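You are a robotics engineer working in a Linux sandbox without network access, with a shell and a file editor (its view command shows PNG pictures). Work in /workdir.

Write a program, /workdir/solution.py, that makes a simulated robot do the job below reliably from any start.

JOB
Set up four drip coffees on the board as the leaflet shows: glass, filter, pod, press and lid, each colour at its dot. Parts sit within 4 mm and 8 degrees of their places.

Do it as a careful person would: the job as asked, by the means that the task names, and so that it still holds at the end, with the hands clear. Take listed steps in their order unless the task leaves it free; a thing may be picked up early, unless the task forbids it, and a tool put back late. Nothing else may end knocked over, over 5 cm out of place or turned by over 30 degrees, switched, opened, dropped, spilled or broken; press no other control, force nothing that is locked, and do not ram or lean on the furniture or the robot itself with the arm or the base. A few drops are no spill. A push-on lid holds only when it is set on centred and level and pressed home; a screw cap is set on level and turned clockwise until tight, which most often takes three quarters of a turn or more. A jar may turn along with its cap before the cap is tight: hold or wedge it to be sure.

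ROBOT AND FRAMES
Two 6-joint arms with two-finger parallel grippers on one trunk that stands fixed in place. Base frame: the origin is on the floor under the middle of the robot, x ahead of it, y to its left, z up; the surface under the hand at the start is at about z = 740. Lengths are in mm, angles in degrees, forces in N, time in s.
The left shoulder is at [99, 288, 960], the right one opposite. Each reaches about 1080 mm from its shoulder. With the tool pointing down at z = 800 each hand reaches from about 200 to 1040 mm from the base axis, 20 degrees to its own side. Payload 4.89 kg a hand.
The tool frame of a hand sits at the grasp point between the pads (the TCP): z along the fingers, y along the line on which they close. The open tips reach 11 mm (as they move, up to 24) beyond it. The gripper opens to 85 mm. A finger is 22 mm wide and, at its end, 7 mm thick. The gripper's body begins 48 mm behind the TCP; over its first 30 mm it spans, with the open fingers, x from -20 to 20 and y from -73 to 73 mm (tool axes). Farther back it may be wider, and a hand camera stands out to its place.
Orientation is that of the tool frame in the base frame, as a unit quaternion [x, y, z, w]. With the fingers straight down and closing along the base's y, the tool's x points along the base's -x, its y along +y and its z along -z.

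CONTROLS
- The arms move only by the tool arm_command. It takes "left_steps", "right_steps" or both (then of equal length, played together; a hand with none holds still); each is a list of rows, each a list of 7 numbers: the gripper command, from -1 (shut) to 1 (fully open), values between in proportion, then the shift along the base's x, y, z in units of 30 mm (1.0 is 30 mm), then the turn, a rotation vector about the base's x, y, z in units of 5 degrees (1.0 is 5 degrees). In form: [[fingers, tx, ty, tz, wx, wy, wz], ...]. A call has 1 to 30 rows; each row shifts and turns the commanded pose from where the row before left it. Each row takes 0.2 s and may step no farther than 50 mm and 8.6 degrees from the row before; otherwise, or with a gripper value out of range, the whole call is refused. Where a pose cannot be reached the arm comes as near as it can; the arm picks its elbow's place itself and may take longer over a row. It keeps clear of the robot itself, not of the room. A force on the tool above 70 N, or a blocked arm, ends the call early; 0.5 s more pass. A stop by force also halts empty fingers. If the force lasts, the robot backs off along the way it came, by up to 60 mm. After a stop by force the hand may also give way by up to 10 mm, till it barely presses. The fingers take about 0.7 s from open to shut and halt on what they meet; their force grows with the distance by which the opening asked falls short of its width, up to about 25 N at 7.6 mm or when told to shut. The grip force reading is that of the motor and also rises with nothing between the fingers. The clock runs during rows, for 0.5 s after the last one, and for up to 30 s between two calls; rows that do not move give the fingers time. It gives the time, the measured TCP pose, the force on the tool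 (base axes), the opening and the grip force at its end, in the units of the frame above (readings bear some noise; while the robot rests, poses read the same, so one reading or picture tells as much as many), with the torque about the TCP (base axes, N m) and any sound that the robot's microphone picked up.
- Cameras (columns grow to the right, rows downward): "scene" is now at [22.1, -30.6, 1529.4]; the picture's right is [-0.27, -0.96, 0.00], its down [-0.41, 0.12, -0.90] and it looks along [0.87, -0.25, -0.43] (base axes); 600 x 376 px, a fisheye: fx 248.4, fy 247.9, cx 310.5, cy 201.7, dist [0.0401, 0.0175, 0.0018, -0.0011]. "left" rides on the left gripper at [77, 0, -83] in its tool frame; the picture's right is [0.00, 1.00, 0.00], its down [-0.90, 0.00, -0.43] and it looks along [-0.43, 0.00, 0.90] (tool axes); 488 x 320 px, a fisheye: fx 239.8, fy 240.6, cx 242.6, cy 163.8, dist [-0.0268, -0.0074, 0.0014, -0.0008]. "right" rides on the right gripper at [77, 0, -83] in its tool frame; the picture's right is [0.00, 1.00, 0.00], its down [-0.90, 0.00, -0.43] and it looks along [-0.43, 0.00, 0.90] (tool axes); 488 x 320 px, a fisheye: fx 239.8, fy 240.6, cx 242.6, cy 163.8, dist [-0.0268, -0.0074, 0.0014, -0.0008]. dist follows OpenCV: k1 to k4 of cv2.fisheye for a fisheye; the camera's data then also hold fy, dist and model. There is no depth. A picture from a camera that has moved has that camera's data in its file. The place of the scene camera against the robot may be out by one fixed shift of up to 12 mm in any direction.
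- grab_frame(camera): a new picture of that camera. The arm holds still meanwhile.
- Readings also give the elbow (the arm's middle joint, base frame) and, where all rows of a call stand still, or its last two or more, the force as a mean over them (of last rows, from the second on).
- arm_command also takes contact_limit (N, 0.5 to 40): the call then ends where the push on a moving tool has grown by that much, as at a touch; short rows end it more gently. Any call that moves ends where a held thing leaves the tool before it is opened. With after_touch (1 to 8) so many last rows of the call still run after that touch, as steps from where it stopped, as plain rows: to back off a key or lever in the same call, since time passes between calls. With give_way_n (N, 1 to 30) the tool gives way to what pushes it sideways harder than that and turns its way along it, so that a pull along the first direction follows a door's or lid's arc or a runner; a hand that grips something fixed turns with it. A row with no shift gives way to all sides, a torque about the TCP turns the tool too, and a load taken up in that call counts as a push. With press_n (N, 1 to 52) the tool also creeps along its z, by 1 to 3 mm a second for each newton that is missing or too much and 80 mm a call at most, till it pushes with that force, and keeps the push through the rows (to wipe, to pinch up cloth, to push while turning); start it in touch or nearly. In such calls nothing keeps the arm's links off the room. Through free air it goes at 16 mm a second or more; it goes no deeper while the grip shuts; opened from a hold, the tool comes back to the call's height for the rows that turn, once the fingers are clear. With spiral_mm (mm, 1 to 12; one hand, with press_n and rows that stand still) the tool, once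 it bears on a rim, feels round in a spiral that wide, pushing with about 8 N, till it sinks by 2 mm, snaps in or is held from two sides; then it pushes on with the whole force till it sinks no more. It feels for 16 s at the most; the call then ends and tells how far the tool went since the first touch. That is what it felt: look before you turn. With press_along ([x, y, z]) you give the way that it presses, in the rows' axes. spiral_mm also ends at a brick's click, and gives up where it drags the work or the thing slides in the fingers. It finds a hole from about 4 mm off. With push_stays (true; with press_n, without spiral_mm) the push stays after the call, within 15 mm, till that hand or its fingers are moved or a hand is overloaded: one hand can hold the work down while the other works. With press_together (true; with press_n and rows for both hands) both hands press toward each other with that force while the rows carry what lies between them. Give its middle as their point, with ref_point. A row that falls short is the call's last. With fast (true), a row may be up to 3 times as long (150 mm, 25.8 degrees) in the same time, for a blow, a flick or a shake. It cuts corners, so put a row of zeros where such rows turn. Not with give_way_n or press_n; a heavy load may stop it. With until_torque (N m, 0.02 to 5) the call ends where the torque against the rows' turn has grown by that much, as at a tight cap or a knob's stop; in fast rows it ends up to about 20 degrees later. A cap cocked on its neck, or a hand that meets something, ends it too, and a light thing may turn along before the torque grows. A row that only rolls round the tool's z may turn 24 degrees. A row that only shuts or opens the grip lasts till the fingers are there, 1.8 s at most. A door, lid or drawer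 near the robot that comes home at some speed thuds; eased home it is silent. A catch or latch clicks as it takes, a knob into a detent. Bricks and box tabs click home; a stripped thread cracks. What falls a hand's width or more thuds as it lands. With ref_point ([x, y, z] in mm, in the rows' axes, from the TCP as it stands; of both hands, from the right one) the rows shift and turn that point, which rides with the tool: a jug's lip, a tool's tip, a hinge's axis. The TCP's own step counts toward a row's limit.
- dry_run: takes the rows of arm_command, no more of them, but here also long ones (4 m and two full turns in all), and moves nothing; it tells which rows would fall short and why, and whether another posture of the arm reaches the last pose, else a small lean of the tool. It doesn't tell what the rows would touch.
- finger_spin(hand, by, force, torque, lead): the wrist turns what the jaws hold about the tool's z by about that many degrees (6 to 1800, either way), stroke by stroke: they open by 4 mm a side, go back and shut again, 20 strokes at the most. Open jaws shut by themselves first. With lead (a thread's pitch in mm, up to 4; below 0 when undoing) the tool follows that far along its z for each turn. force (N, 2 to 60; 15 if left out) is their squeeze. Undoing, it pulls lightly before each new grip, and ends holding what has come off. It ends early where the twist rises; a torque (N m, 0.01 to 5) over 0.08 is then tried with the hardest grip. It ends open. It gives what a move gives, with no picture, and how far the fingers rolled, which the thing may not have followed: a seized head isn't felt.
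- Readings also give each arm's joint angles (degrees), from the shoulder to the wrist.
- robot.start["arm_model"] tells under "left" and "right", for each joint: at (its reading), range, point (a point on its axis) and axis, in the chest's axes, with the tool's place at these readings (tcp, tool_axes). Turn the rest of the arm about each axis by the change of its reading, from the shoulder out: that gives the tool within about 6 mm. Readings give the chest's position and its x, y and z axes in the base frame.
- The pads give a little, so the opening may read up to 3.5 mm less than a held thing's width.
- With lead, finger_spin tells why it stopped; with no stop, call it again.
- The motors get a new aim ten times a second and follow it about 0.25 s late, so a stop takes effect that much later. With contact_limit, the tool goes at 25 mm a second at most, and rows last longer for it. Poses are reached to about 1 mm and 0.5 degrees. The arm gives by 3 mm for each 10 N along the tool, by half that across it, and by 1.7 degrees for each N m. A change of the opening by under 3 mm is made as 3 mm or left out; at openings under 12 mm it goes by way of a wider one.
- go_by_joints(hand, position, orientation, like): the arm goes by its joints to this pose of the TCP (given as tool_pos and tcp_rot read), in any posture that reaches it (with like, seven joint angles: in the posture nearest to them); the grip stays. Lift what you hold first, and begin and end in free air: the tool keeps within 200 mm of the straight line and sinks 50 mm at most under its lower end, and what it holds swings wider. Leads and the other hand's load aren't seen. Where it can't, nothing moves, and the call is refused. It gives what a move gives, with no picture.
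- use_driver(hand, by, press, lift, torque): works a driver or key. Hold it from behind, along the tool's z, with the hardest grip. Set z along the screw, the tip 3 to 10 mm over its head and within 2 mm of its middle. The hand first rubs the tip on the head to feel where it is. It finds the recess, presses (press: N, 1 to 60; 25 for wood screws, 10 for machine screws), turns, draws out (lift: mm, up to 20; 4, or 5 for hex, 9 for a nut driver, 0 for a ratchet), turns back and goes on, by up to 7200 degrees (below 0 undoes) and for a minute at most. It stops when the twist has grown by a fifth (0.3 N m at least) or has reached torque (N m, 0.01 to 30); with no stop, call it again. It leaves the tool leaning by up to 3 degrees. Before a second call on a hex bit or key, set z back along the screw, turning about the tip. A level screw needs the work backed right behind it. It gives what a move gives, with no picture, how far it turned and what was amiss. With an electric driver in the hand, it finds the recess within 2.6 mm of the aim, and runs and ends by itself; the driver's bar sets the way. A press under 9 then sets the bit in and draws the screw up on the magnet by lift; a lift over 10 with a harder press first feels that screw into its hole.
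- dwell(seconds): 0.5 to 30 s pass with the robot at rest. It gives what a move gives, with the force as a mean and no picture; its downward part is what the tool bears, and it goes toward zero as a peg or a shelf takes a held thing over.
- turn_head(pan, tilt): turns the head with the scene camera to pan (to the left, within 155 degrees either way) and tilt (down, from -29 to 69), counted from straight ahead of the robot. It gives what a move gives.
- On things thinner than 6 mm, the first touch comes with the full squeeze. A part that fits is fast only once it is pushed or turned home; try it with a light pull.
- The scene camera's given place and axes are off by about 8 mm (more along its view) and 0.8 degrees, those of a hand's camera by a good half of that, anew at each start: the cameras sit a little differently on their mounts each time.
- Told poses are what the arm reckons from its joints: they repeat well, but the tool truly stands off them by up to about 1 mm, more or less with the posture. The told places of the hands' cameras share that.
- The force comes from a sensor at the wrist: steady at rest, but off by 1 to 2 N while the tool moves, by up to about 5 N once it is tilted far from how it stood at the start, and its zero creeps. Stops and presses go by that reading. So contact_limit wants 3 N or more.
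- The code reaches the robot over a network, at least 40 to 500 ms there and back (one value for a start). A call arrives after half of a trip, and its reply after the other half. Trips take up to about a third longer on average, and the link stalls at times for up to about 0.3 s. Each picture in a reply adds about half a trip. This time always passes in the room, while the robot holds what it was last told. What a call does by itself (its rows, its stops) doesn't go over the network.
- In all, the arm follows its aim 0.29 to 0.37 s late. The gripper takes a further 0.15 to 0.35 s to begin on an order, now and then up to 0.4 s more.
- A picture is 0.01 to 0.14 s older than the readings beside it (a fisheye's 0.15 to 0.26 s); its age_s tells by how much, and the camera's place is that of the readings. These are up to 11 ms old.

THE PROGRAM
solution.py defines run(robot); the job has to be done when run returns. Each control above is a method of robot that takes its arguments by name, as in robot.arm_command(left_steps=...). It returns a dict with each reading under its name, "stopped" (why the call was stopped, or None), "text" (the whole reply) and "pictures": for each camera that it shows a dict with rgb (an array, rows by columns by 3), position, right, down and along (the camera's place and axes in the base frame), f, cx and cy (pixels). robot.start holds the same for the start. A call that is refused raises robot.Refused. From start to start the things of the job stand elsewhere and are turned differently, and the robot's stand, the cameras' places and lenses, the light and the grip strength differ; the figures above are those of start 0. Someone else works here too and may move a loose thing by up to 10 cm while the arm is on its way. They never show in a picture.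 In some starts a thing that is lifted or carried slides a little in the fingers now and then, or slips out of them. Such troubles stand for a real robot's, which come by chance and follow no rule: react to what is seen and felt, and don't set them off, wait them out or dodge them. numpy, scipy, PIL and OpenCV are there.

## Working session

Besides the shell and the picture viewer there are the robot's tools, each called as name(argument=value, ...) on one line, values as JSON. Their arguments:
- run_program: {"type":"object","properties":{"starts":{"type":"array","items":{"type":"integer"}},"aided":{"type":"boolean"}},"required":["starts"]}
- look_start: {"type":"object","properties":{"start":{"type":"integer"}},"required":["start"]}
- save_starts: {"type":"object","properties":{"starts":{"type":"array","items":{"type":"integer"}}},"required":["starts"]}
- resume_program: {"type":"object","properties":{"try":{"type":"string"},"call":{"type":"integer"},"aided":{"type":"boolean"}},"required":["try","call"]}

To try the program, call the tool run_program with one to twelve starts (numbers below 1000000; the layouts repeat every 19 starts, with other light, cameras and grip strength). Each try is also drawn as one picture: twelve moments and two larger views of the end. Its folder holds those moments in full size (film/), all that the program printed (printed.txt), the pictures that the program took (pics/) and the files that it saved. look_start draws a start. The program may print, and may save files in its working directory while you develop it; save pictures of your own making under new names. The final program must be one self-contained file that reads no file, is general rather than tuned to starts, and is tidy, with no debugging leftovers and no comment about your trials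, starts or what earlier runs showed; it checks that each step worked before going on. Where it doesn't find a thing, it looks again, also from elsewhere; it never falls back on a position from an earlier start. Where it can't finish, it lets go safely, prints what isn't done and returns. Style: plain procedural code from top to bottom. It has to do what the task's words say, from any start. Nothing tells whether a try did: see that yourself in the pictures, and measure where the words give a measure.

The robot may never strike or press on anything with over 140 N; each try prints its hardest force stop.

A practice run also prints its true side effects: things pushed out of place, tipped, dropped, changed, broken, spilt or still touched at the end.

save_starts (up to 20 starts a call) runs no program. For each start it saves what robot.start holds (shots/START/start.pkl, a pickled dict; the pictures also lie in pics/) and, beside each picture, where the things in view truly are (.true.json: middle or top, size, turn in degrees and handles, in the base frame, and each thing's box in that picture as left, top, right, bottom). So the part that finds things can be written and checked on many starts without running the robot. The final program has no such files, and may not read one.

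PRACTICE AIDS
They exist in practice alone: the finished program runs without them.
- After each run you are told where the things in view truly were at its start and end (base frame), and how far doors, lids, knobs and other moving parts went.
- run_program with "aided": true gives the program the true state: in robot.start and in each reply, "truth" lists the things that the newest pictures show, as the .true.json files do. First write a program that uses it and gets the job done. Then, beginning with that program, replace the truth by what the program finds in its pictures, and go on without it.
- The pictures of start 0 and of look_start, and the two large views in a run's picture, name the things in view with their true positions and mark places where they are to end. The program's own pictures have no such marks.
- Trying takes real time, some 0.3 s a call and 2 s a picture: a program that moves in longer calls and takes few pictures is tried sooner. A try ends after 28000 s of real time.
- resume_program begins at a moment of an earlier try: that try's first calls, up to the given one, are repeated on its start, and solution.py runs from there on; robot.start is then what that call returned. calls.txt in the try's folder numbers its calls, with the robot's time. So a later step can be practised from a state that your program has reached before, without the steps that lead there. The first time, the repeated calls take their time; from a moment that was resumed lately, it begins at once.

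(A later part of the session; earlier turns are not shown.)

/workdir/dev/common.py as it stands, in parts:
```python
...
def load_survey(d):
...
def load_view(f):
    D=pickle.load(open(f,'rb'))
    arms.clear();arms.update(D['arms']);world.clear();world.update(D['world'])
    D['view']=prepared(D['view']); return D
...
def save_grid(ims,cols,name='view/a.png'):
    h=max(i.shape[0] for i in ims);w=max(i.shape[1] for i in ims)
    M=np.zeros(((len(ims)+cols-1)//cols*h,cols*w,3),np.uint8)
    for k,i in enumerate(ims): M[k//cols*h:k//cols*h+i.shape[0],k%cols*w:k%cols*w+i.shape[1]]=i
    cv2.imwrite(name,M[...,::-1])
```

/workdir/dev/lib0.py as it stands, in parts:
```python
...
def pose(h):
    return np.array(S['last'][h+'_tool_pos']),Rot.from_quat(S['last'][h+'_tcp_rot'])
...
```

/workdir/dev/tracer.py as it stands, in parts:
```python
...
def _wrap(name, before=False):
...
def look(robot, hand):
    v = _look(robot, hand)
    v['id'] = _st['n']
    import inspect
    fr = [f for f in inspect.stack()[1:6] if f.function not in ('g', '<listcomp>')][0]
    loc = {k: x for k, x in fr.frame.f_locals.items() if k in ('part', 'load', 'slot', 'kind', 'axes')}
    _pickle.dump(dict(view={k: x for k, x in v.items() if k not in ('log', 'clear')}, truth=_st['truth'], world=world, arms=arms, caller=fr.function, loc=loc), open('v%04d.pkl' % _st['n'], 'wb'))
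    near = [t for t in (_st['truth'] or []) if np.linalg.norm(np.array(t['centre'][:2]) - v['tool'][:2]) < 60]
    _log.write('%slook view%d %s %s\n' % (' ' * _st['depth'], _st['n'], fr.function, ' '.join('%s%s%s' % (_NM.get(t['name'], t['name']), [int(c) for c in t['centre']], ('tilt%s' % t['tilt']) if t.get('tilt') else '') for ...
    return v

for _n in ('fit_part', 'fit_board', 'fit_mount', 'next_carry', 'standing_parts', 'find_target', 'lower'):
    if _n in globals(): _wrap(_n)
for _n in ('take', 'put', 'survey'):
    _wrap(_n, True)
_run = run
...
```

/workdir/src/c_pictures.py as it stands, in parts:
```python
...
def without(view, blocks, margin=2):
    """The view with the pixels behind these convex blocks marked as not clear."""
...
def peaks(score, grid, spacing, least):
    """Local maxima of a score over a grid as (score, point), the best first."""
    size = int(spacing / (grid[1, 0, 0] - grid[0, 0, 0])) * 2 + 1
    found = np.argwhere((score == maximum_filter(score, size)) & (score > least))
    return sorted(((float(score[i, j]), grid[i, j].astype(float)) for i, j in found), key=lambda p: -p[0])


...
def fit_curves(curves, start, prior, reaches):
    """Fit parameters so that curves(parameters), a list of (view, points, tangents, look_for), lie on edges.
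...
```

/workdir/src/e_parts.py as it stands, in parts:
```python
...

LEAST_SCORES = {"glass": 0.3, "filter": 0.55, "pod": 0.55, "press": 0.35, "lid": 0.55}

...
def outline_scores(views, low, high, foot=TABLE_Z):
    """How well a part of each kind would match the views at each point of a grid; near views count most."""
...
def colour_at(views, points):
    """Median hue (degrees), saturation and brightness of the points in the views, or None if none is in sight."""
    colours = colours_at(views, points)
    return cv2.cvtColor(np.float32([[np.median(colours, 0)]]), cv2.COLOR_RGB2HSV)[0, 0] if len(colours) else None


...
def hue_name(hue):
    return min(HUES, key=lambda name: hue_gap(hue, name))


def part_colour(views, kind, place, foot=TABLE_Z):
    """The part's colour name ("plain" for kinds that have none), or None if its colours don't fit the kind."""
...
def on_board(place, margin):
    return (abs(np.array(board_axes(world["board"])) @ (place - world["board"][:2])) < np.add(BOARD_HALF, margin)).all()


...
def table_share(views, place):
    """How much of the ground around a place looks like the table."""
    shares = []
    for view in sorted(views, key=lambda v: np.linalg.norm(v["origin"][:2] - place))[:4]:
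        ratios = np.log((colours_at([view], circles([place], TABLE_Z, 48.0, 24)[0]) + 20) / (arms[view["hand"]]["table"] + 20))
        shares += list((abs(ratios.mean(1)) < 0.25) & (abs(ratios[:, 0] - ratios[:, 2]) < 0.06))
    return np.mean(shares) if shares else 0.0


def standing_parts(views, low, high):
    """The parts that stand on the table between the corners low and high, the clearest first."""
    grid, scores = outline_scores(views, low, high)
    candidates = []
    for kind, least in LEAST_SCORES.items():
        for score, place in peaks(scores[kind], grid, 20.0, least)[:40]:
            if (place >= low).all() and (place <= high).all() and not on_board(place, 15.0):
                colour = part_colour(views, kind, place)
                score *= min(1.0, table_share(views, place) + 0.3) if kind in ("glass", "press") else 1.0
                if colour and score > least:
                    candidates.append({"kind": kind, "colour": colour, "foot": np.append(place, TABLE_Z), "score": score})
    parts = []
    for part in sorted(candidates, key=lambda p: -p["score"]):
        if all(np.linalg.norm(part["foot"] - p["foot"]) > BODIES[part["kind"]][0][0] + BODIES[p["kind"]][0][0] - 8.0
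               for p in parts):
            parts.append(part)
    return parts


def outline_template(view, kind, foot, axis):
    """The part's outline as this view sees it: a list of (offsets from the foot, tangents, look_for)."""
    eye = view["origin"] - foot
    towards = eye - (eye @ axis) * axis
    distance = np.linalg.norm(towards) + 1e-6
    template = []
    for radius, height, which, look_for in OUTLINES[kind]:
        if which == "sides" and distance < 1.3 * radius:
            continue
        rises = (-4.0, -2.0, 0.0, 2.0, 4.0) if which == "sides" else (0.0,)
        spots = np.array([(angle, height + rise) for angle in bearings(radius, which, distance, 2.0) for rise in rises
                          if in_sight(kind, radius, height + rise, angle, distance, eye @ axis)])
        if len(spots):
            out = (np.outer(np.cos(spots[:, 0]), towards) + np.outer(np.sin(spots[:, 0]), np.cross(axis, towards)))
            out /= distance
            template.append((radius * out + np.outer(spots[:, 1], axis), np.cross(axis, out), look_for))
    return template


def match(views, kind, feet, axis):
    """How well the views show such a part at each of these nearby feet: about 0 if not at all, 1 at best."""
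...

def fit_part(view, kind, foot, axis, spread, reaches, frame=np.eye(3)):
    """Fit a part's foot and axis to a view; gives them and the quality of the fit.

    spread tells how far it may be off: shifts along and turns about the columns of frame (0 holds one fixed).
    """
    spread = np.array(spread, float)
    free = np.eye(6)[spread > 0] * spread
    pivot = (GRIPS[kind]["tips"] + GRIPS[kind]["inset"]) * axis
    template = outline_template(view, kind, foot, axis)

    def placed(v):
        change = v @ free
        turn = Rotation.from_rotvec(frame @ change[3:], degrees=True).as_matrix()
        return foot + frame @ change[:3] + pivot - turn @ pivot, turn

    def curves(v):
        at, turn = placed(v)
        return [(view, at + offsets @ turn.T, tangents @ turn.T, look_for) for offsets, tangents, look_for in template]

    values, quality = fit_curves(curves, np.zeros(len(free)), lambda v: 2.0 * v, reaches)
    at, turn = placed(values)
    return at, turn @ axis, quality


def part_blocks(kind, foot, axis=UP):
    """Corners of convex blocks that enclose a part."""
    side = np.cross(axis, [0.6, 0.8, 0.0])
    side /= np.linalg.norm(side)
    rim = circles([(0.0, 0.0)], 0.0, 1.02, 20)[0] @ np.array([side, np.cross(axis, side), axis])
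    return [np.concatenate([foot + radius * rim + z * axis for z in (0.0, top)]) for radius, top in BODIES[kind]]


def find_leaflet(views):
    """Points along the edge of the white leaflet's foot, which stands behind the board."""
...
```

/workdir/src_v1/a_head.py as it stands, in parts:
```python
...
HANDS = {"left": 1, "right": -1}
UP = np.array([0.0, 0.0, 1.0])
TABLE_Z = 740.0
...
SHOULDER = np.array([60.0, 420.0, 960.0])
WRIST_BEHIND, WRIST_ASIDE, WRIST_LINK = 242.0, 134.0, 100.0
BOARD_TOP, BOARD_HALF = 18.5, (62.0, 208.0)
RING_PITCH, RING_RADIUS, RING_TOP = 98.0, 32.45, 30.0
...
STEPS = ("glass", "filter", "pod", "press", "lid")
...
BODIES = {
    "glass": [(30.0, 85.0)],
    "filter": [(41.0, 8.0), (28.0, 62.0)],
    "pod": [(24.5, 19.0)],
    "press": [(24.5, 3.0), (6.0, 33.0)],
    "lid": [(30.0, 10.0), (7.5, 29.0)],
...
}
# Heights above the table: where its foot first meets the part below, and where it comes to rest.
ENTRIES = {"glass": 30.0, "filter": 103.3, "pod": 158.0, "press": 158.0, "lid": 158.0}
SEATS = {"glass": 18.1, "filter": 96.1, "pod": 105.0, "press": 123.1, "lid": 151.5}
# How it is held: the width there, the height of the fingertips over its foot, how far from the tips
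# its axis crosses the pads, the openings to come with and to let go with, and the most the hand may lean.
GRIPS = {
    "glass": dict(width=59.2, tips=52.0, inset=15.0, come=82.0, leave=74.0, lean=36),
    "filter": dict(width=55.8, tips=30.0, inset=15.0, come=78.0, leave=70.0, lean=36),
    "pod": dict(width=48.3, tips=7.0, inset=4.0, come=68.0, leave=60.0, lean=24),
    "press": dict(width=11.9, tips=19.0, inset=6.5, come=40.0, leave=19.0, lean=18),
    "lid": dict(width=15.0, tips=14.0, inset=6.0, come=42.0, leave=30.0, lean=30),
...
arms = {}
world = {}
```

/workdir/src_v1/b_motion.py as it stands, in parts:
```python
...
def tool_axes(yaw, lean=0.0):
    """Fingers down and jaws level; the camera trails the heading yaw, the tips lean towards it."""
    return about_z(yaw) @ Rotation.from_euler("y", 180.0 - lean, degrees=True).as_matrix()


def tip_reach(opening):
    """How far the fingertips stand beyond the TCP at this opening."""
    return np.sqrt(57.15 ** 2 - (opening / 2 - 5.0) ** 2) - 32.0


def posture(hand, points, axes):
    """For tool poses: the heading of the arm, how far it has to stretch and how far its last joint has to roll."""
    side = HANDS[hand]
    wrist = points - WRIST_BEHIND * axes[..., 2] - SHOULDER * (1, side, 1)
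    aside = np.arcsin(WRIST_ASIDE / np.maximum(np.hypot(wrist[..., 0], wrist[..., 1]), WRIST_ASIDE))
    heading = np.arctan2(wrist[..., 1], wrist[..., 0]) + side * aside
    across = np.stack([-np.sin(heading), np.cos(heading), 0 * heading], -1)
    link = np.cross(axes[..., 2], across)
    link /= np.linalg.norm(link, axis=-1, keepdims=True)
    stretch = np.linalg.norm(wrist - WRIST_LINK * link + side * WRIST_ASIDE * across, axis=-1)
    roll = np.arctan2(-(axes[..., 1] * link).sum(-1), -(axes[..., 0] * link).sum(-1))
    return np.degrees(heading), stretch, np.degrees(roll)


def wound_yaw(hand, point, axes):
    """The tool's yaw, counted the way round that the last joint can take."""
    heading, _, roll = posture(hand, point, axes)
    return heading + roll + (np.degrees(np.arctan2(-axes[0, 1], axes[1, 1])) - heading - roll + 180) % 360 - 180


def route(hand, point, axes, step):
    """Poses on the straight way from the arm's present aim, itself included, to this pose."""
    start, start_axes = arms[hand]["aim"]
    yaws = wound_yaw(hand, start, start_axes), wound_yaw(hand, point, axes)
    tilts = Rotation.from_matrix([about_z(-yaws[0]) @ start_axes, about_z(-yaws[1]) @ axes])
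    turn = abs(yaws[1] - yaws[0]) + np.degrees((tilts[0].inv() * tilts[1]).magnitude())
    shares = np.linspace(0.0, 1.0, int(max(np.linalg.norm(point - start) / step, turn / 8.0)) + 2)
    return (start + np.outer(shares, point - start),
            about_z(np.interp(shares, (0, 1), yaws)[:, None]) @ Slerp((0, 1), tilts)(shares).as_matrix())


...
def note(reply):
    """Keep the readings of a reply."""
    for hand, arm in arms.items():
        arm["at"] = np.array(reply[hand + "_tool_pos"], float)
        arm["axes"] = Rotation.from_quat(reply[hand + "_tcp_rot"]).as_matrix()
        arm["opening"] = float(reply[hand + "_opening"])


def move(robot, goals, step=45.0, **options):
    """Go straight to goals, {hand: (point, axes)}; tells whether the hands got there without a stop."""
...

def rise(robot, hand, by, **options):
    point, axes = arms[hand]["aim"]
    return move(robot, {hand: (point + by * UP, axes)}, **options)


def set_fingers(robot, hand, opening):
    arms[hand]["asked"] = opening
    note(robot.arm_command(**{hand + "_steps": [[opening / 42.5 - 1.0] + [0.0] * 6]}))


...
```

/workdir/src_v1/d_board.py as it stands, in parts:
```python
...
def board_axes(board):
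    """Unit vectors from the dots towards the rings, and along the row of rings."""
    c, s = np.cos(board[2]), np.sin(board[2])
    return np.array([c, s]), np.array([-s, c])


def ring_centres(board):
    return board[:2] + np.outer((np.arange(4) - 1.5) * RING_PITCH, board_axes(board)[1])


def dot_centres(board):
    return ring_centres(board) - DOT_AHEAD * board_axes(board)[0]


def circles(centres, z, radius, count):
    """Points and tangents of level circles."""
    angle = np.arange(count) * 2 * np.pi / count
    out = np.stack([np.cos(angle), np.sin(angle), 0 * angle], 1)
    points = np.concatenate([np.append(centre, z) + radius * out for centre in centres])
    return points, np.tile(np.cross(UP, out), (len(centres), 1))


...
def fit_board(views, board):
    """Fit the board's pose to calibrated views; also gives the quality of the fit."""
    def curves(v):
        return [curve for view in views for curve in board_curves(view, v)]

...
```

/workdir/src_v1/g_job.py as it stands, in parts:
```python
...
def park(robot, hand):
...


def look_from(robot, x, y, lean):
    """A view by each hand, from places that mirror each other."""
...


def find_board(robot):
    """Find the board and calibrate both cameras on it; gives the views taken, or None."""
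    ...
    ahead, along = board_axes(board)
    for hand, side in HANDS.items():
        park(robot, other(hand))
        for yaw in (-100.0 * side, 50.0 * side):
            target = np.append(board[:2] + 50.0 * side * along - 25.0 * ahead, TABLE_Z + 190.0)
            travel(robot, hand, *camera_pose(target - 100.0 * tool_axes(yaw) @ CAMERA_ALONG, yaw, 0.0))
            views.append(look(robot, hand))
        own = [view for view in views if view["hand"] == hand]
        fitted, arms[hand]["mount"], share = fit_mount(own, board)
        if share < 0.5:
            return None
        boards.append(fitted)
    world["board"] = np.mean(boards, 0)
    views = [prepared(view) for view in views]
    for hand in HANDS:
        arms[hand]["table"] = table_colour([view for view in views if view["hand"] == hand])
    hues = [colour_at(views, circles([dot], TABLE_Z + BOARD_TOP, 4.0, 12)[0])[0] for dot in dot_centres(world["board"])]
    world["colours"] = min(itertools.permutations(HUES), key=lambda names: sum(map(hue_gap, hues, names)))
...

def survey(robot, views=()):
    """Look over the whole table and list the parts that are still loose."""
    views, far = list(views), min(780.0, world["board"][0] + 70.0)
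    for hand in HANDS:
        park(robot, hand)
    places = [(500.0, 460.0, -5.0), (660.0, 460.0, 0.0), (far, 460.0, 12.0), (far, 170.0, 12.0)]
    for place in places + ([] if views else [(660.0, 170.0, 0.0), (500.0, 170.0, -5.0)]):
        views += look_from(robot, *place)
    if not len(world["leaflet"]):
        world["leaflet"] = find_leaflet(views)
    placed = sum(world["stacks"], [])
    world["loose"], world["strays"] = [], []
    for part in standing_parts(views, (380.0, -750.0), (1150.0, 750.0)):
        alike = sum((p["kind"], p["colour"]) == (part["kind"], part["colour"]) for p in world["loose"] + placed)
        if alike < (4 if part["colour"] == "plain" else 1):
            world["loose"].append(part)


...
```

```bash
cd /workdir && python3 - <<'E'
p='src/b_motion.py'; s=open(p).read()
a=s.index('def posture('); b=s.index('def route(')
s=s[:a]+'''def posture(hand, points, axes):
    """For tool poses: the arm's heading, its stretch, its last joint's roll and the places of the joints before that."""
    side = HANDS[hand]
    shoulder = SHOULDER * (1, side, 1)
    wrist = points - WRIST_BEHIND * axes[..., 2] - shoulder
    aside = np.arcsin(WRIST_ASIDE / np.maximum(np.hypot(wrist[..., 0], wrist[..., 1]), WRIST_ASIDE))
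    heading = np.arctan2(wrist[..., 1], wrist[..., 0]) + side * aside
    across = np.stack([-np.sin(heading), np.cos(heading), 0 * heading], -1)
    link = np.cross(axes[..., 2], across)
    link /= np.linalg.norm(link, axis=-1, keepdims=True)
    joints = np.stack([wrist - WRIST_LINK * link + share * side * WRIST_ASIDE * across for share in (0, 0.5, 1)], -2)
    roll = np.arctan2(-(axes[..., 1] * link).sum(-1), -(axes[..., 0] * link).sum(-1))
    return np.degrees(heading), np.linalg.norm(joints[..., 2, :], axis=-1), np.degrees(roll), joints + shoulder


def wound_yaw(hand, point, axes):
    """The tool's yaw, counted the way round that the last joint can take."""
    heading, _, roll, _ = posture(hand, point, axes)
    return heading + roll + (np.degrees(np.arctan2(-axes[0, 1], axes[1, 1])) - heading - roll + 180) % 360 - 180


'''+s[b:]
s=s.replace('''def set_fingers(''','''def feel_to(robot, hand, point, axes, limit=6.0, step=5.0):
    """Go slowly to a pose, but stop at a touch; tells whether the hand got there untouched."""
    return move(robot, {hand: (point, axes)}, step=step, contact_limit=limit)


def set_fingers(''')
s=s.replace('''def rise(robot, hand, by, **options):
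    point, axes = arms[hand]["aim"]
    return move(robot, {hand: (point + by * UP, axes)}, **options)''','''def rise(robot, hand, by):
    point, axes = arms[hand]["aim"]
    return move(robot, {hand: (point + by * UP, axes)}, step=20.0)''')
open(p,'w').write(s)

p='src/a_head.py'; s=open(p).read()
s=s.replace('''# Heights above the table: where its foot first meets the part below, and where it comes to rest.
ENTRIES = {"glass": 30.0, "filter": 103.3, "pod": 158.0, "press": 158.0, "lid": 158.0}
SEATS = {"glass": 18.1, "filter": 96.1, "pod": 105.0, "press": 123.1, "lid": 151.5}
''','''# How well a picture has to match that outline for the part to count as seen.
LEAST_MATCH = {"glass": 0.42, "filter": 0.55, "pod": 0.45, "press": 0.4, "lid": 0.55}
# Heights of its foot over the table: where it meets the rim of the part below, and where it comes to rest.
ENTRIES = {"glass": 30.0, "filter": 103.3, "pod": 158.0, "press": 158.0, "lid": 158.0}
SEATS = {"glass": 18.1, "filter": 96.1, "pod": 105.0, "press": 123.1, "lid": 151.5}
''')
open(p,'w').write(s)

p='src/e_parts.py'; s=open(p).read()
a=s.index('def standing_parts('); b=s.index('def outline_template(')
s=s[:a]+'''def nearest_views(views, place, count=3):
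    return sorted(views, key=lambda view: np.linalg.norm(view["origin"][:2] - place[:2]))[:count]


def best_match(views, kind, foot, axis, reach, cell):
    """The best match of such a part on a level grid around this foot, and the foot that gives it."""
    steps = np.arange(-reach, reach + cell / 2, cell)
    feet = foot + np.array([(x, y, 0.0) for x in steps for y in steps])
    scores = match(views, kind, feet, axis)
    return scores.max(), feet[scores.argmax()]


def standing_parts(views, low, high):
    """The parts that seem to stand on the table between the corners low and high, the clearest first."""
    grid, scores = outline_scores(views, low, high)
    candidates = []
    for kind, least in LEAST_VOTES.items():
        for votes, place in peaks(scores[kind], grid, 20.0, least)[:40]:
            if (place >= low).all() and (place <= high).all() and not on_board(place, 15.0):
                colour = part_colour(views, kind, place)
                votes *= min(1.0, table_share(views, place) + 0.3) if kind in ("glass", "press") else 1.0
                if colour and votes > least:
                    score, foot = best_match(nearest_views(views, place), kind, np.append(place, TABLE_Z), UP, 3.0, 1.0)
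                    if score > LEAST_MATCH[kind]:
                        candidates.append(dict(kind=kind, colour=colour, foot=foot, axis=UP, score=(score + votes) / 2))
    parts = []
    for part in sorted(candidates, key=lambda p: -p["score"]):
        if all(np.linalg.norm(part["foot"] - p["foot"]) > BODIES[part["kind"]][0][0] + BODIES[p["kind"]][0][0] - 8.0
               for p in parts):
            parts.append(part)
    return parts


'''+s[b:]
s=s.replace('LEAST_SCORES = {"glass": 0.3, "filter": 0.55, "pod": 0.55, "press": 0.35, "lid": 0.55}','LEAST_VOTES = {"glass": 0.25, "filter": 0.5, "pod": 0.5, "press": 0.3, "lid": 0.5}')
s=s.replace('''for view in sorted(views, key=lambda v: np.linalg.norm(v["origin"][:2] - place))[:4]:''','''for view in nearest_views(views, place, 4):''')
a=s.index('def fit_part('); b=s.index('def part_blocks(')
s=s[:a]+'''def fit_part(views, kind, foot, axis, spread, reaches, frame=np.eye(3)):
    """Fit a part's foot and axis to the views; gives them and how well it then matches.

    spread tells how far it may be off: shifts along and turns about the columns of frame (0 holds one fixed).
    """
    spread = np.array(spread, float)
    free = np.eye(6)[spread > 0] * spread
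    pivot = (GRIPS[kind]["tips"] + GRIPS[kind]["inset"]) * axis
    templates = [(view, *curve) for view in views for curve in outline_template(view, kind, foot, axis)]

    def placed(v):
        change = v @ free
        turn = Rotation.from_rotvec(frame @ change[3:], degrees=True).as_matrix()
        return foot + frame @ change[:3] + pivot - turn @ pivot, turn

    def curves(v):
        at, turn = placed(v)
        return [(view, at + offsets @ turn.T, tangents @ turn.T, edge) for view, offsets, tangents, edge in templates]

    at, turn = placed(fit_curves(curves, np.zeros(len(free)), lambda v: 2.0 * v, reaches)[0])
    return at, turn @ axis, match(views, kind, at[None], turn @ axis)[0]


def sight(view, part, reach):
    """Where a view shows the part's foot, within reach of where it should be; None if it isn't there."""
    kind, axis = part["kind"], part["axis"]
    foot = best_match([view], kind, part["foot"], axis, reach, 1.0)[1]
    foot, _, score = fit_part([view], kind, foot, axis, (3, 3, 0, 0, 0, 0), (3, 3, 2))
    return foot if score > LEAST_MATCH[kind] else None


'''+s[b:]
s=s.replace('def part_blocks(kind, foot, axis=UP):','def part_blocks(kind, foot, axis):')
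open(p,'w').write(s)
E
cat > src/f_plan.py <<'E'


# ---------------------------------------------------------------- choosing hands and poses

def obstacles(but=()):
    """All that is on the table, but these parts, as upright cylinders (x, y, radius, top)."""
    board = world["board"]
    ahead, along = board_axes(board)
    things = [(*centre, RING_RADIUS + 3.0, TABLE_Z + RING_TOP) for centre in ring_centres(board)]
    things += [(*(board[:2] + a * ahead + b * along), 30.0, TABLE_Z + BOARD_TOP)
               for a in (-36.0, 36.0) for b in np.linspace(-182.0, 182.0, 13)]
    things += [(x + back + 15.0, y, 20.0, TABLE_Z + 2.0 * min(back, 190.0 - back) + 30.0)
               for x, y in world["leaflet"] for back in (0.0, 30.0, 60.0, 95.0, 130.0, 170.0)]
    for part in world["loose"] + sum(world["stacks"], []):
        if not any(part is other for other in but):
            foot, axis = part["foot"], part["axis"]
            for radius, top in BODIES[part["kind"]]:
                ends = [foot + top * axis] if axis[2] > 0.99 else [foot + top * share * axis for share in (0.2, 0.8)]
                things += [(x, y, radius, z + radius * np.hypot(*axis[:2])) for x, y, z in ends]
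    return np.array(things)


def arm_spheres(hand, opening, points, axes):
    """For tool poses: the centres and the radii of spheres around the pads (the first eight), the hand and the wrist."""
    face, tip = opening / 2, tip_reach(opening)
    finger = [(-6.5, face + 3.5, tip - 4, 5.5), (6.5, face + 3.5, tip - 4, 5.5), (0, face + 5, tip - 17, 12),
              (0, face + 7, tip - 34, 13), (0, face + 15, tip - 54, 18), (0, max(face + 9, 42), -66, 23)]
    body = [(0, 0, -85, 40), (0, 0, -130, 42), (0, 0, -185, 46), (0, 0, -WRIST_BEHIND, 60),
            (77, 0, -95, 26), (50, 0, -95, 24), (-45, 0, -90, 23)]
    spheres = np.array([(x, side * y, z, radius) for x, y, z, radius in finger for side in (-1, 1)] + body, float)
    centres = points[:, None] + spheres[:, :3] @ axes.transpose(0, 2, 1)
    return np.concatenate([centres, posture(hand, points, axes)[3]], 1), np.append(spheres[:, 3], [58.0] * 3)


def gaps(centres, things):
    """The level gaps between points and obstacles, and the heights of the points over them."""
    x, y, z = (centres[..., i, None] for i in range(3))
    return np.hypot(x - things[:, 0], y - things[:, 1]) - things[:, 2], z - things[:, 3]


def hold_costs(hand, opening, points, axes, things, least_room=3.0):
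    """What it costs to have the hand at each of these nearby poses; infinite where it can't be there."""
    centres, radii = arm_spheres(hand, opening, points, axes)
    level, above = gaps(centres, things[np.hypot(*(things[:, :2] - points[0, :2]).T) < 400.0])
    distance = np.where((level > 0) & (above > 0), np.hypot(level, above), np.maximum(level, above))
    room = np.minimum((distance.min(2, initial=200.0) - radii).min(1), (centres[..., 2] - radii - TABLE_Z)[:, 8:].min(1))
    _, stretch, roll, _ = posture(hand, points, axes)
    raised = np.column_stack([points[:, :2], np.full(len(points), TABLE_Z + 250.0)])
    stretch = np.maximum(stretch, posture(hand, raised, axes)[1])
    cost = 0.05 * np.maximum(22.0 - room, 0) ** 2 + 0.003 * np.maximum(stretch - 760.0, 0) ** 2 + 0.01 * abs(roll)
    return np.where((room < least_room) | (stretch > 806.0) | (abs(roll) > 166.0), np.inf, cost)


def hold_point(kind, foot, axes):
    """Where the TCP is when a tool with these axes holds an upright part whose foot is here."""
    grip, down = GRIPS[kind], axes[..., 2]
    height = grip["tips"] - grip["inset"] * down[..., 2:] + 11.0 * abs(axes[..., 2:, 0])
    return foot + height * UP - (tip_reach(grip["width"]) - grip["inset"]) * down


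def best_hold(hand, kind, foot, lean, opening, things):
    """The cost and the tool's axes of the best way to hold an upright part here at this lean."""
    axes = tool_axes(np.arange(-180.0, 180.0, 7.5)[:, None], lean)
    costs = hold_costs(hand, opening, hold_point(kind, foot, axes), axes, things)
    return costs.min(), axes[costs.argmin()]


def best_carries(parts, slots):
    """For each of these upright parts of one kind and each slot: the cheapest way to carry it there."""
    kind = parts[0]["kind"]
    grip = GRIPS[kind]
    rings = ring_centres(world["board"])
    ends = [(part["foot"], grip["come"], obstacles([part])) for part in parts]
    ends += [(np.append(rings[slot], TABLE_Z + release_height(kind)), grip["leave"], obstacles(world["stacks"][slot]))
             for slot in slots]
    carries = [[{"cost": np.inf} for _ in slots] for _ in parts]
    for hand, lean in itertools.product(HANDS, range(-grip["lean"], grip["lean"] + 1, 6)):
        holds = [best_hold(hand, kind, foot, lean, opening, things) for foot, opening, things in ends]
        for i, j in itertools.product(range(len(parts)), range(len(slots))):
            (take_cost, take_axes), (put_cost, put_axes) = holds[i], holds[len(parts) + j]
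            cost = (take_cost + put_cost + 10.0 * (lean / grip["lean"]) ** 2 + (lean < 0)
                    + 0.004 * np.linalg.norm(parts[i]["foot"][:2] - rings[slots[j]]))
            if cost < carries[i][j]["cost"]:
                carries[i][j] = dict(cost=cost, hand=hand, part=parts[i], slot=slots[j], take=take_axes, put=put_axes)
    return carries


def release_height(kind):
    """The height of a part's foot when it is let go; the fingers don't fit into the filter, so a pod slides the rest."""
    return ENTRIES[kind] - GRIPS[kind]["tips"] if kind == "pod" else SEATS[kind]


def next_carry(kind, slots):
    """Pair the upright parts of a kind with the slots, and give the pair to do now: the hardest that can be done."""
    parts = [part for part in world["loose"] if part["kind"] == kind and part["axis"][2] > 0.99]
    if not parts:
        return None
    carries = best_carries(parts, slots)
    costs = np.array([[min(carry["cost"], 1e3) if part["colour"] in ("plain", world["colours"][slot]) else 1e4
                       for carry, slot in zip(row, slots)] for row, part in zip(carries, parts)])
    pairs = [(i, j) for i, j in zip(*linear_sum_assignment(costs)) if costs[i, j] < 1e3]
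    if not pairs:
        return None
    i, j = max(pairs, key=lambda pair: costs[pair])
    return carries[i][j]


def travel_height(hand, point, axes, load=None):
    """The height of the TCP at which the hand and its load pass over everything on the way to this pose."""
    points, frames = route(hand, point, axes, 20.0)
    centres, radii = arm_spheres(hand, arms[hand]["opening"], points, frames)
    if load:
        rims = np.concatenate(part_blocks(load["kind"], load["foot"], load["axis"]))[::2]
        centres = np.concatenate([centres, points[:, None] + rims @ frames.transpose(0, 2, 1)], 1)
        radii = np.append(radii, np.zeros(len(rims)))
    anywhere = [0.0, 0.0, 1e4, TABLE_Z + BODIES["glass"][-1][1]]
    level, above = gaps(centres - points[:, None] * UP, np.vstack([obstacles(), anywhere]))
    return (radii[:, None] - above)[level < radii[:, None] + 18.0].max() + 22.0


def travel(robot, hand, point, axes, load=None):
    """Rise as far as needed, cross over and come down to this pose; tells whether the hand got there."""
    height = travel_height(hand, point, axes, load)
    start, start_axes = arms[hand]["aim"]
    if start[2] < height - 2.0 and not move(robot, {hand: (np.append(start[:2], height), start_axes)}, step=30.0):
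        return False
    if point[2] > height - 2.0:
        return move(robot, {hand: (point, axes)})
    return move(robot, {hand: (np.append(point[:2], height), axes)}) and feel_to(robot, hand, point, axes)
E
python3 - <<'E'
p='/workdir/src/g_job.py'; s=open(p).read()
a=s.index('def survey(')
s=s[:a].replace('share = fit_mount','quality = fit_mount').replace('if share < 0.5','if quality < 0.25')+'''def wanted(part):
    """Whether the set still lacks a part of this kind and colour."""
    known = world["loose"] + sum(world["stacks"], [])
    alike = sum((p["kind"], p["colour"]) == (part["kind"], part["colour"]) for p in known)
    return alike < (4 if part["colour"] == "plain" else 1)


def survey(robot, views=()):
    """Look over the whole table and list the parts that are still loose."""
    views, far = list(views), min(780.0, world["board"][0] + 70.0)
    for hand in HANDS:
        arms[hand]["asked"] = 85.0
        park(robot, hand)
    places = [(500.0, 460.0, -5.0), (660.0, 460.0, 0.0), (far, 460.0, 12.0), (far, 170.0, 12.0)]
    for place in places + ([] if views else [(660.0, 170.0, 0.0), (500.0, 170.0, -5.0)]):
        views += look_from(robot, *place)
    if not len(world["leaflet"]):
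        world["leaflet"] = find_leaflet(views)
    world["loose"] = []
    for part in standing_parts(views, (380.0, -750.0), (1150.0, 750.0)):
        if wanted(part):
            world["loose"].append(part)


# ---------------------------------------------------------------- taking and putting

def other(hand):
    return "left" if hand == "right" else "right"


def holding(robot, hand):
    """Whether anything stays between the fingers when they are shut."""
    set_fingers(robot, hand, 0.0)
    return arms[hand]["opening"] > 5.0


def take(robot, hand, part, axes, offset, width, come):
    """Check that the part is still there, and grip it with the TCP at this offset from its foot.

    Gives how it then lies in the tool's frame, or None.
    """
    arm = arms[hand]
    arm["asked"] = come
    park(robot, other(hand))
    if not travel(robot, hand, part["foot"] + offset + 75.0 * UP, axes):
        return None
    foot = sight(look(robot, hand), part, 7.0)
    if foot is None:
        return None
    move(robot, {hand: (foot + offset + 70.0 * UP, axes)})
    part["foot"] = foot
    foot = sight(look(robot, hand), part, 4.0) if feel_to(robot, hand, foot + offset, axes) else None
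    if foot is not None and np.linalg.norm(foot - part["foot"]) < 4.0:
        if holding(robot, hand) and abs(arm["opening"] - width) < 4.0:
            world["loose"] = [p for p in world["loose"] if p is not part]
            foot, axis = (part["foot"] - arm["at"]) @ arm["axes"], part["axis"] @ arm["axes"]
            return dict(part, foot=foot * (1, 0, 1), axis=axis * (1, 0, 1) / np.hypot(axis[0], axis[2]))
        set_fingers(robot, hand, come)
    rise(robot, hand, 75.0)
    return None


def load_pose(hand, load):
    """The held part's foot and axis in the base frame."""
    arm = arms[hand]
    return arm["at"] + arm["axes"] @ load["foot"], arm["axes"] @ load["axis"]


def check_load(view, load):
    """See whether the part has slid or swung in the fingers, and note how it lies now."""
    kind, axes = load["kind"], view["axes"]
    foot, axis = load_pose(view["hand"], load)
    feet = foot - np.outer(np.arange(-6.0, 20.0), UP)
    start = feet[match([view], kind, feet, axis).argmax()]
    new_foot, new_axis, score = fit_part([view], kind, start, axis, (1.5, 0.7, 1.5, 0, 1.5, 0), (4, 3, 2), axes)
    if score > LEAST_MATCH[kind] and (np.linalg.norm(new_foot - foot) > 3.5 or new_axis @ axis < 0.998):
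        load["foot"], load["axis"] = (new_foot - view["tool"]) @ axes, new_axis @ axes


def find_target(view, load, slot):
    """Where the held part has to go, as this view shows it; None if that place isn't recognised."""
    stack = world["stacks"][slot]
    view = without(view, part_blocks(load["kind"], *load_pose(view["hand"], load)), 4)
    if len(stack) >= 2:
        foot = sight(view, stack[1], 4.0)
        return None if foot is None else foot[:2]
    filters = [p for p in sum(world["stacks"], []) if p["kind"] == "filter"]
    view = without(view, [block for p in filters for block in part_blocks("filter", p["foot"], UP)])
    board, quality = fit_board([view], world["board"])
    return ring_centres(board)[slot] if quality > 0.2 else None


def lower(robot, hand, load, axes, place, start, end):
    """Bring the load's foot over a place, and down from one height towards another till it touches."""
    point = np.append(place, start) - axes @ load["foot"]
    if not travel(robot, hand, point, axes, load):
        return False
    point = point + np.append(place - load_pose(hand, load)[0][:2], -2.0)
    move(robot, {hand: (point, axes)})
    feel_to(robot, hand, point - (start - end) * UP, axes, 4.0, 2.0)
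    return True


def upright(axes, load):
    """The tool's axes nearest to these with which the load stands upright."""
    return Rotation.from_rotvec(np.cross(axes @ load["axis"], UP)).as_matrix() @ axes


def let_go(robot, hand, opening, lift=0.0):
    if lift:
        rise(robot, hand, lift)
    set_fingers(robot, hand, opening)
    rise(robot, hand, 70.0)
    set_fingers(robot, hand, 85.0)


def put(robot, hand, load, axes, slot):
    """Carry the held part to its ring and set it in; gives it as it should now stand, or None."""
    kind = load["kind"]
    entry, rest = TABLE_Z + ENTRIES[kind], TABLE_Z + release_height(kind)
    for attempt in range(4):
        point = np.append(ring_centres(world["board"])[slot], entry) - axes @ load["foot"]
        back = (max(travel_height(hand, point, axes, load) - point[2], 45.0) + 10.0 * attempt) / axes[2, 2]
        if travel(robot, hand, point + back * axes[:, 2], axes, load):
            view = look(robot, hand)
            check_load(view, load)
            place = find_target(view, load, slot)
            if place is not None and lower(robot, hand, load, upright(axes, load), place, entry + 15.0, rest - 5.0):
                too_high = load_pose(hand, load)[0][2] - rest
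                if arms[hand]["opening"] > 5.0 and too_high < (3.5 if attempt < 2 else 10.0):
                    let_go(robot, hand, GRIPS[kind]["leave"], 1.5 if kind == "pod" else 0.0)
                    return dict(load, foot=np.append(place, TABLE_Z + SEATS[kind]), axis=UP)
        if not holding(robot, hand):
            break
    return None


def carry_out(robot, carry):
    """Take a part, set it in at its ring and see that it sits there; tells whether it does."""
    hand, part, slot = carry["hand"], carry["part"], carry["slot"]
    kind, grip = part["kind"], GRIPS[part["kind"]]
    load = take(robot, hand, part, carry["take"], hold_point(kind, 0.0, carry["take"]), grip["width"], grip["come"])
    if load is None:
        return False
    placed = put(robot, hand, load, carry["put"], slot)
    if placed is None:
        if holding(robot, hand):
            lower(robot, hand, load, carry["take"], part["foot"][:2], part["foot"][2] + 30.0, part["foot"][2] - 8.0)
            let_go(robot, hand, grip["leave"])
        return False
    foot = sight(look(robot, hand), placed, 6.0)
    if foot is None or np.linalg.norm(foot - placed["foot"]) > 4.5:
        return False
    world["stacks"][slot].append(placed)
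    return True


# ---------------------------------------------------------------- the job

def open_slots(kind):
    return [slot for slot, stack in enumerate(world["stacks"]) if len(stack) == STEPS.index(kind)]


def do_step(robot, kind):
    """Put a part of this kind at every ring; tells whether that worked."""
    for _ in range(7):
        if not open_slots(kind):
            break
        carry = next_carry(kind, open_slots(kind))
        if not carry or not carry_out(robot, carry):
            survey(robot)
            if not next_carry(kind, open_slots(kind)):
                return False
    return not open_slots(kind)


def run(robot):
    world.update(board=np.zeros(3), leaflet=[], loose=[], stacks=[[], [], [], []])
    arms.update({hand: {"mount": np.zeros(6), "asked": 85.0} for hand in HANDS})
    note(robot.start)
    for arm in arms.values():
        arm["aim"] = arm["at"], arm["axes"]
    views = find_board(robot)
    if views is None:
        print("Not done: the board was not found.")
        return
    survey(robot, views)
    for kind in STEPS:
        if not do_step(robot, kind):
            print("Not done: the step '%s' and those after it." % kind)
            return
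    for hand in HANDS:
        park(robot, hand)
'''
open(p,'w').write(s)
p='/workdir/dev/tracer.py'; s=open(p).read()
s=s.replace("('part', 'load', 'slot', 'kind', 'axes')","('part', 'load', 'slot', 'kind', 'axes', 'placed')")
s=s.replace("'find_target', 'lower'):","'find_target', 'lower', 'best_turn', 'fallen_parts', 'locate', 'holding'):")
s=s.replace("for _n in ('take', 'put', 'survey'):\n    _wrap(_n, True)","for _n in ('take', 'put', 'survey', 'turn_over'):\n    if _n in globals(): _wrap(_n, True)")
open(p,'w').write(s)
E
cat dev/t_plan.py; dev/build.sh
```

```text
exec(open('/workdir/dev/common.py').read())
def yl(a): return int(round(np.degrees(np.arctan2(-a[0,1],a[1,1])))),int(round(np.degrees(np.arcsin(-a[2,0]))))
for d in sys.argv[1:]:
    C,L,b=pickle.load(open(d+'/parts.pkl','rb'))
    world.update(board=b,leaflet=L,loose=sum([[c for c in C if c['kind']==k][:4] for k in STEPS],[]),strays=[],stacks=[[],[],[],[]],colours=['blue','green','yellow','red'])
    out='%s %d,%d'%(d[-3:],b[0],b[1]);t=time.time()
    for k in STEPS:
        out+=' |'
        while slots:=[s for s in range(4) if len(world['stacks'][s])==STEPS.index(k)]:
            c=next_carry(k,slots)
            if not c:
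                out+=' FAIL%s%s'%(slots,[tuple(int(x) for x in p['foot'][:2]) for p in world['loose'] if p['kind']==k])
                for s in slots: world['stacks'][s].append(dict(kind=k,foot=seat(k,s)))
                world['loose']=[p for p in world['loose'] if p['kind']!=k]
                break
            out+=' %s%d:%d(%.0f)'%(c['hand'][0],c['slot'],yl(c['take'])[1],c['cost'])
            world['loose']=[p for p in world['loose'] if p is not c['part']]
            world['stacks'][c['slot']].append(dict(c['part'],foot=seat(k,c['slot'])))
    print(out,'%.0fs'%(time.time()-t))
1157 solution.py
```

```bash
cd /workdir && cat > dev/t_plan.py <<'E'
exec(open('/workdir/dev/common.py').read())
def yl(a): return int(round(np.degrees(np.arctan2(-a[0,1],a[1,1])))),int(round(np.degrees(np.arcsin(-a[2,0]))))
def seat(k,s): return np.append(ring_centres(world['board'])[s],TABLE_Z+SEATS[k])
for d in sys.argv[1:]:
    C,L,b=pickle.load(open(d+'/parts.pkl','rb'))
    world.update(board=b,leaflet=L,loose=sum([[dict(c,axis=UP) for c in C if c['kind']==k][:4] for k in STEPS],[]),stacks=[[],[],[],[]],colours=['blue','green','yellow','red'])
    out='%s %d,%d'%(d[-3:],b[0],b[1]);t=time.time()
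    for k in STEPS:
        out+=' |'
        while slots:=[s for s in range(4) if len(world['stacks'][s])==STEPS.index(k)]:
            c=next_carry(k,slots)
            if not c:
                out+=' FAIL%s%s'%(slots,[tuple(int(x) for x in p['foot'][:2]) for p in world['loose'] if p['kind']==k])
                for s in slots: world['stacks'][s].append(dict(kind=k,foot=seat(k,s),axis=UP))
                world['loose']=[p for p in world['loose'] if p['kind']!=k]
                break
            out+=' %s%d(%.0f)'%(c['hand'][0],yl(c['take'])[1],c['cost'])
            world['loose']=[p for p in world['loose'] if p is not c['part']]
            world['stacks'][c['slot']].append(dict(c['part'],foot=seat(k,c['slot'])))
    print(out,'%.0fs'%(time.time()-t))
E
python3 dev/t_plan.py runs/006_* > /tmp/plan.txt &
cat > dev/t_q4.py <<'E'
exec(open('/workdir/dev/common.py').read())
np.set_printoptions(precision=2,suppress=True,linewidth=200)
R={};Q=[]
_fp=fit_part
def fit_part(*a):
    r=_fp(*a); L.append(r); return r
for f in sorted(glob.glob('runs/008_*/v*.pkl')):
    D=pickle.load(open(f,'rb'))
    if D['caller']!='put' or D['view']['opening']>84: continue
    D=load_view(f); v=D['view']; k=D['loc']['kind']; load=dict(D['loc']['load']); L=[]
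    for p in world['loose']+sum(world['stacks'],[]): p['axis']=UP
    f0,a0=load_pose(v['hand'],load)
    check_load(v,load); f1,a1,sc=L[0]
    R.setdefault(k,[]).append((*((f1-f0)@v['axes']),np.degrees(np.arccos(min(1,a1@a0))),sc))
    if load['foot'] is not D['loc']['load']['foot']: print('changed',f,k,R[k][-1])
    if k in('glass','filter'):
        v2=without(v,part_blocks(k,*load_pose(v['hand'],load)),4)
        v2=without(v2,[b for p in sum(world['stacks'],[]) if p['kind']=='filter' for b in part_blocks('filter',p['foot'],UP)])
        Q.append((fit_board([v2],world['board'])[1],fit_board([v2],world['board']+(20,14,0))[1]))
    else:
        find_target(v,load,D['loc']['slot']); R.setdefault('t'+k,[]).append((0,0,0,0,L[1][2]))
for k,a in R.items(): print(k,'min',np.min(a,0),'med',np.median(a,0),'max',np.max(a,0))
print(np.sort(np.array(Q)[:,0])[:8],np.sort(np.array(Q)[:,1])[-8:])
for d in sorted(glob.glob('runs/006_*'))[:10:2]:
    os.remove(d+'/cal.pkl'); load_survey(d); print([round(c[2],2) for c in pickle.load(open(d+'/cal.pkl','rb')).values()],end=' ')
E
python3 dev/t_q4.py; wait; cat /tmp/plan.txt
```

```text
changed runs/008_start106/v0308.pkl press (np.float64(0.896451258651561), np.float64(0.3041193636157115), np.float64(3.7458817842383563), np.float64(0.3548225495127447), np.float64(0.7530499188264687))
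changed runs/008_start108/v0055.pkl glass (np.float64(0.5564496712984777), np.float64(1.1865374287392252), np.float64(-3.266831813718226), np.float64(0.41121205358671514), np.float64(0.6841209024479796))
changed runs/008_start108/v0071.pkl glass (np.float64(0.7805523464578349), np.float64(0.9743796196022524), np.float64(-3.8799547145279045), np.float64(0.16329745315056016), np.float64(0.6912342759486313))
changed runs/008_start109/v0038.pkl glass (np.float64(2.45256880070778), np.float64(0.2257323232266659), np.float64(4.374476922008888), np.float64(0.5159854330135065), np.float64(0.7320227530712827))
changed runs/008_start109/v0045.pkl glass (np.float64(2.3051604480357026), np.float64(0.06935328216816901), np.float64(4.201864567774544), np.float64(0.3813252080841354), np.float64(0.7376551696047853))
changed runs/008_start109/v0052.pkl glass (np.float64(2.544892773612464), np.float64(0.03891059896486317), np.float64(4.364827945914041), np.float64(0.39770852945072704), np.float64(0.7408348916172705))
changed runs/008_start109/v0059.pkl glass (np.float64(2.8164112325085386), np.float64(0.4979072906816697), np.float64(4.786735890708545), np.float64(0.584384879391497), np.float64(0.7500778834867862))
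glass min [-0.38 -0.44 -3.88  0.02  0.58] med [ 0.46  0.07 -0.65  0.42  0.7 ] max [2.82 1.19 4.79 0.81 0.77]
filter min [-1.   -0.54 -1.91  0.22  0.93] med [ 0.23  0.1  -0.36  0.5   0.96] max [1.37 1.03 0.34 0.99 0.99]
pod min [ 0.24 -0.4  -1.94  0.31  0.93] med [ 0.78  0.15 -0.43  0.63  0.96] max [1.07 0.55 0.64 1.07 0.97]
tpod min [0.  0.  0.  0.  0.9] med [0.   0.   0.   0.   0.93] max [0.   0.   0.   0.   0.95]
press min [ 0.37 -0.33 -2.45  0.09  0.68] med [ 0.8   0.19 -0.13  0.34  0.77] max [1.58 0.54 3.75 0.74 0.81]
tpress min [0.   0.   0.   0.   0.85] med [0.  0.  0.  0.  0.9] max [0.   0.   0.   0.   0.94]
lid min [-0.4  -0.67 -1.79  0.22  0.85] med [ 0.67  0.21 -0.44  0.63  0.9 ] max [1.26 1.02 0.8  1.19 0.95]
tlid min [0.   0.   0.   0.   0.88] med [0.   0.   0.   0.   0.91] max [0.   0.   0.   0.   0.94]
[0.7  0.71 0.75 0.75 0.75 0.76 0.76 0.77] [0.23 0.23 0.23 0.25 0.25 0.26 0.27 0.28]
[np.float64(0.84), np.float64(0.91)] [np.float64(0.87), np.float64(0.88)] [np.float64(0.81), np.float64(0.9)] [np.float64(0.88), np.float64(0.87)] [np.float64(0.88), np.float64(0.89)] 100 653,-100 | r18(4) l12(3) r0(1) l0(1) | l12(4) r0(2) r0(2) l0(1) | l0(1) l0(1) r0(1) r0(1) | r0(1) r0(1) r0(1) r0(1) | r0(2) l6(2) r0(2) r0(1) 13s
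101 653,-49 | r12(3) l0(1) r0(1) l0(1) | l6(3) r0(2) r0(2) l0(1) | r0(1) l0(1) r0(1) l0(1) | l0(1) l0(1) r0(1) r0(1) | r0(2) r0(2) l0(1) r0(1) 15s
102 652,-49 | r0(2) l0(1) r0(1) l0(1) | l6(3) r0(2) r0(2) l0(1) | l0(1) r0(1) l0(1) l0(1) | r0(1) r0(1) r0(1) r0(1) | r0(2) r0(1) r6(1) r0(1) 13s
103 652,0 | r0(1) r0(1) l0(1) l0(1) | l0(2) r0(2) r0(2) l0(1) | l0(2) l0(1) r0(1) r0(1) | r0(1) l0(1) r0(1) l0(1) | r0(2) r0(2) r0(1) r0(1) 13s
104 753,-49 | l12(2) r6(2) l6(2) r0(1) | l18(6) r6(3) r0(2) l0(1) | r6(2) r0(1) l0(1) l0(1) | r0(1) r0(1) l0(1) r0(1) | l18(7) r12(4) r6(3) r0(2) 14s
t95 752,49 | r18(4) l18(4) r6(1) l6(1) | r18(6) l6(3) r0(2) l0(1) | l0(2) r0(1) l0(1) l0(1) | l0(1) l0(1) r0(1) r0(1) | r24(12) r18(7) l12(4) r6(3) 14s
t96 803,0 | r18(4) l12(3) r12(2) l6(2) | l24(6) r24(6) r6(2) l0(1) | r6(3) l0(2) r0(1) l0(1) | l0(1) r0(1) l0(1) r0(1) | l18(14) r18(8) r12(3) FAIL[0][(958, -12)] 13s
t97 702,50 | r12(2) r6(1) l0(1) l0(1) | r12(3) l0(2) r0(2) l0(1) | r0(2) l0(1) l0(1) l0(1) | r0(1) l0(1) l0(1) r0(1) | r12(4) r12(3) r0(2) l6(1) 15s
t98 703,-99 | r12(3) l12(3) r0(2) l0(1) | l18(6) r0(2) r0(2) l0(1) | r0(2) l0(1) r0(1) r0(1) | l0(1) r0(1) r0(1) l0(1) | r0(2) r0(2) r6(1) r0(1) 11s
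t99 653,0 | l6(2) l0(2) r0(1) r0(1) | l0(2) r0(2) r0(2) l0(1) | l0(1) r0(1) r0(1) l0(1) | r0(1) r0(1) l0(1) l0(1) | r0(3) r0(2) l0(1) r0(1) 14s
```

```bash
cd /workdir && cat > /tmp/t.py <<'E'
exec(open('/workdir/dev/common.py').read())
def seat(k,s): return np.append(ring_centres(world['board'])[s],TABLE_Z+SEATS[k])
C,L,b=pickle.load(open('runs/006_start96/parts.pkl','rb'))
world.update(board=b,leaflet=L,loose=[dict(c,axis=UP) for c in C if c['kind']=='lid'][:4],stacks=[[dict(kind=k,foot=seat(k,s),axis=UP) for k in STEPS[:4]] for s in range(4)])
print(L[::4].round().tolist(),[(p['colour'],p['foot'].round()) for p in world['loose']])
p=[p for p in world['loose'] if abs(p['foot'][1]+12)<5][0]
for h in HANDS:
    print(h,[(l,round(best_hold(h,'lid',p['foot'],l,42,obstacles([p]))[0],1)) for l in range(0,43,6)])
    print(h,[(l,round(best_hold(h,'lid',seat('lid',0),l,30,obstacles(world['stacks'][0]))[0],1)) for l in range(0,43,6)])
V,X,T=load_survey('runs/006_start96')
hues=[colour_at(V,circles([dot],TABLE_Z+BOARD_TOP,4.0,12)[0])[0] for dot in dot_centres(world["board"])];print([hue_name(h) for h in hues])
E
python3 /tmp/t.py
```

```text
Traceback (most recent call last):
  File "/tmp/t.py", line 4, in <module>
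    world.update(board=b,leaflet=L,loose=[dict(c,axis=UP) for c in C if c['kind']=='lid'][:4],stacks=[[dict(kind=k,foot=seat(k,s),axis=UP) for k in STEPS[:4]] for s in range(4)])
                                                                                                                        ~~~~^^^^^
  File "/tmp/t.py", line 2, in seat
    def seat(k,s): return np.append(ring_centres(world['board'])[s],TABLE_Z+SEATS[k])
                                                 ~~~~~^^^^^^^^^
KeyError: 'board'
```

```bash
cd /workdir && sed -i 's/^world.update(board=b,/world["board"]=b\nworld.update(board=b,/' /tmp/t.py && python3 /tmp/t.py | sed 's/np.float64//g'
```

```text
[[1170.0, -224.0], [1050.0, -160.0], [1050.0, -96.0], [1050.0, -32.0], [1050.0, 32.0], [1178.0, 96.0], [1178.0, 160.0]] [('blue', array([958., -12., 740.])), ('green', array([914.,  84., 740.])), ('yellow', array([ 656., -288.,  740.])), ('red', array([ 712., -414.,  740.]))]
left [(0, (inf)), (6, (inf)), (12, (inf)), (18, (inf)), (24, (inf)), (30, (inf)), (36, (inf)), (42, (inf))]
left [(0, (inf)), (6, (inf)), (12, (inf)), (18, (1.7)), (24, (0.0)), (30, (0.0)), (36, (0.0)), (42, (0.0))]
right [(0, (inf)), (6, (inf)), (12, (inf)), (18, (inf)), (24, (inf)), (30, (inf)), (36, (inf)), (42, (inf))]
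right [(0, (0.0)), (6, (0.0)), (12, (0.0)), (18, (0.0)), (24, (0.0)), (30, (0.0)), (36, (0.0)), (42, (0.0))]
['blue', 'green', 'yellow', 'red']
```

```bash
cd /workdir && cat >> /tmp/t.py <<'E'
for h in HANDS:
  for lean in (12,18,24,30,36):
    axes=tool_axes(np.arange(-180.,180,7.5)[:,None],lean); pts=hold_point('lid',p['foot'],axes)
    c,r=arm_spheres(h,42,pts,axes); th=obstacles([p]); level,above=gaps(c,th)
    d=np.where((level > 0) & (above > 0), np.hypot(level, above), np.maximum(level, above)).min(2)-r
    _,st,roll,_=posture(h,pts,axes); st2=posture(h,np.column_stack([pts[:,:2],np.full(len(pts),990.)]),axes)[1]
    ok=np.where((np.maximum(st,st2)<830)&(abs(roll)<166))[0]
    print(h,lean,[(int(-180+7.5*i),int(st[i]),int(st2[i]),int(d[i].min()),int(d[i].argmin())) for i in sorted(ok,key=lambda i:-d[i].min())[:5]])
save_grid([V[i]['rgb'] for i in range(len(V)) if V[i]['origin'][0]>750 and abs(V[i]['origin'][1])<300],2)
E
python3 /tmp/t.py | tail -10
```

```text
left 12 []
left 18 []
left 24 [(-52, 798, 827, 13, 20), (-45, 793, 822, 8, 16), (-37, 790, 818, -4, 16), (-7, 794, 822, -7, 16), (-30, 788, 816, -13, 16)]
left 30 [(-67, 798, 825, 3, 19), (-60, 788, 814, -1, 19), (-52, 780, 805, -5, 20), (-45, 774, 798, -9, 20), (-37, 770, 794, -12, 20)]
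left 36 [(-75, 798, 822, -8, 19), (-67, 785, 807, -16, 19), (-60, 773, 794, -22, 19), (-52, 765, 784, -27, 19), (-45, 758, 777, -29, 20)]
right 12 []
right 18 []
right 24 [(60, 796, 826, 17, 19), (52, 789, 819, 14, 19), (45, 784, 813, 10, 20), (37, 780, 809, 3, 16), (-7, 794, 823, -7, 16)]
right 30 [(67, 789, 817, 4, 19), (60, 779, 805, 0, 19), (52, 771, 796, -5, 19), (45, 765, 789, -8, 19), (37, 760, 784, -11, 20)]
right 36 [(75, 790, 815, -6, 19), (67, 776, 799, -14, 19), (60, 765, 786, -21, 19), (37, 744, 762, -23, 20), (-30, 804, 825, -24, 16)]
```

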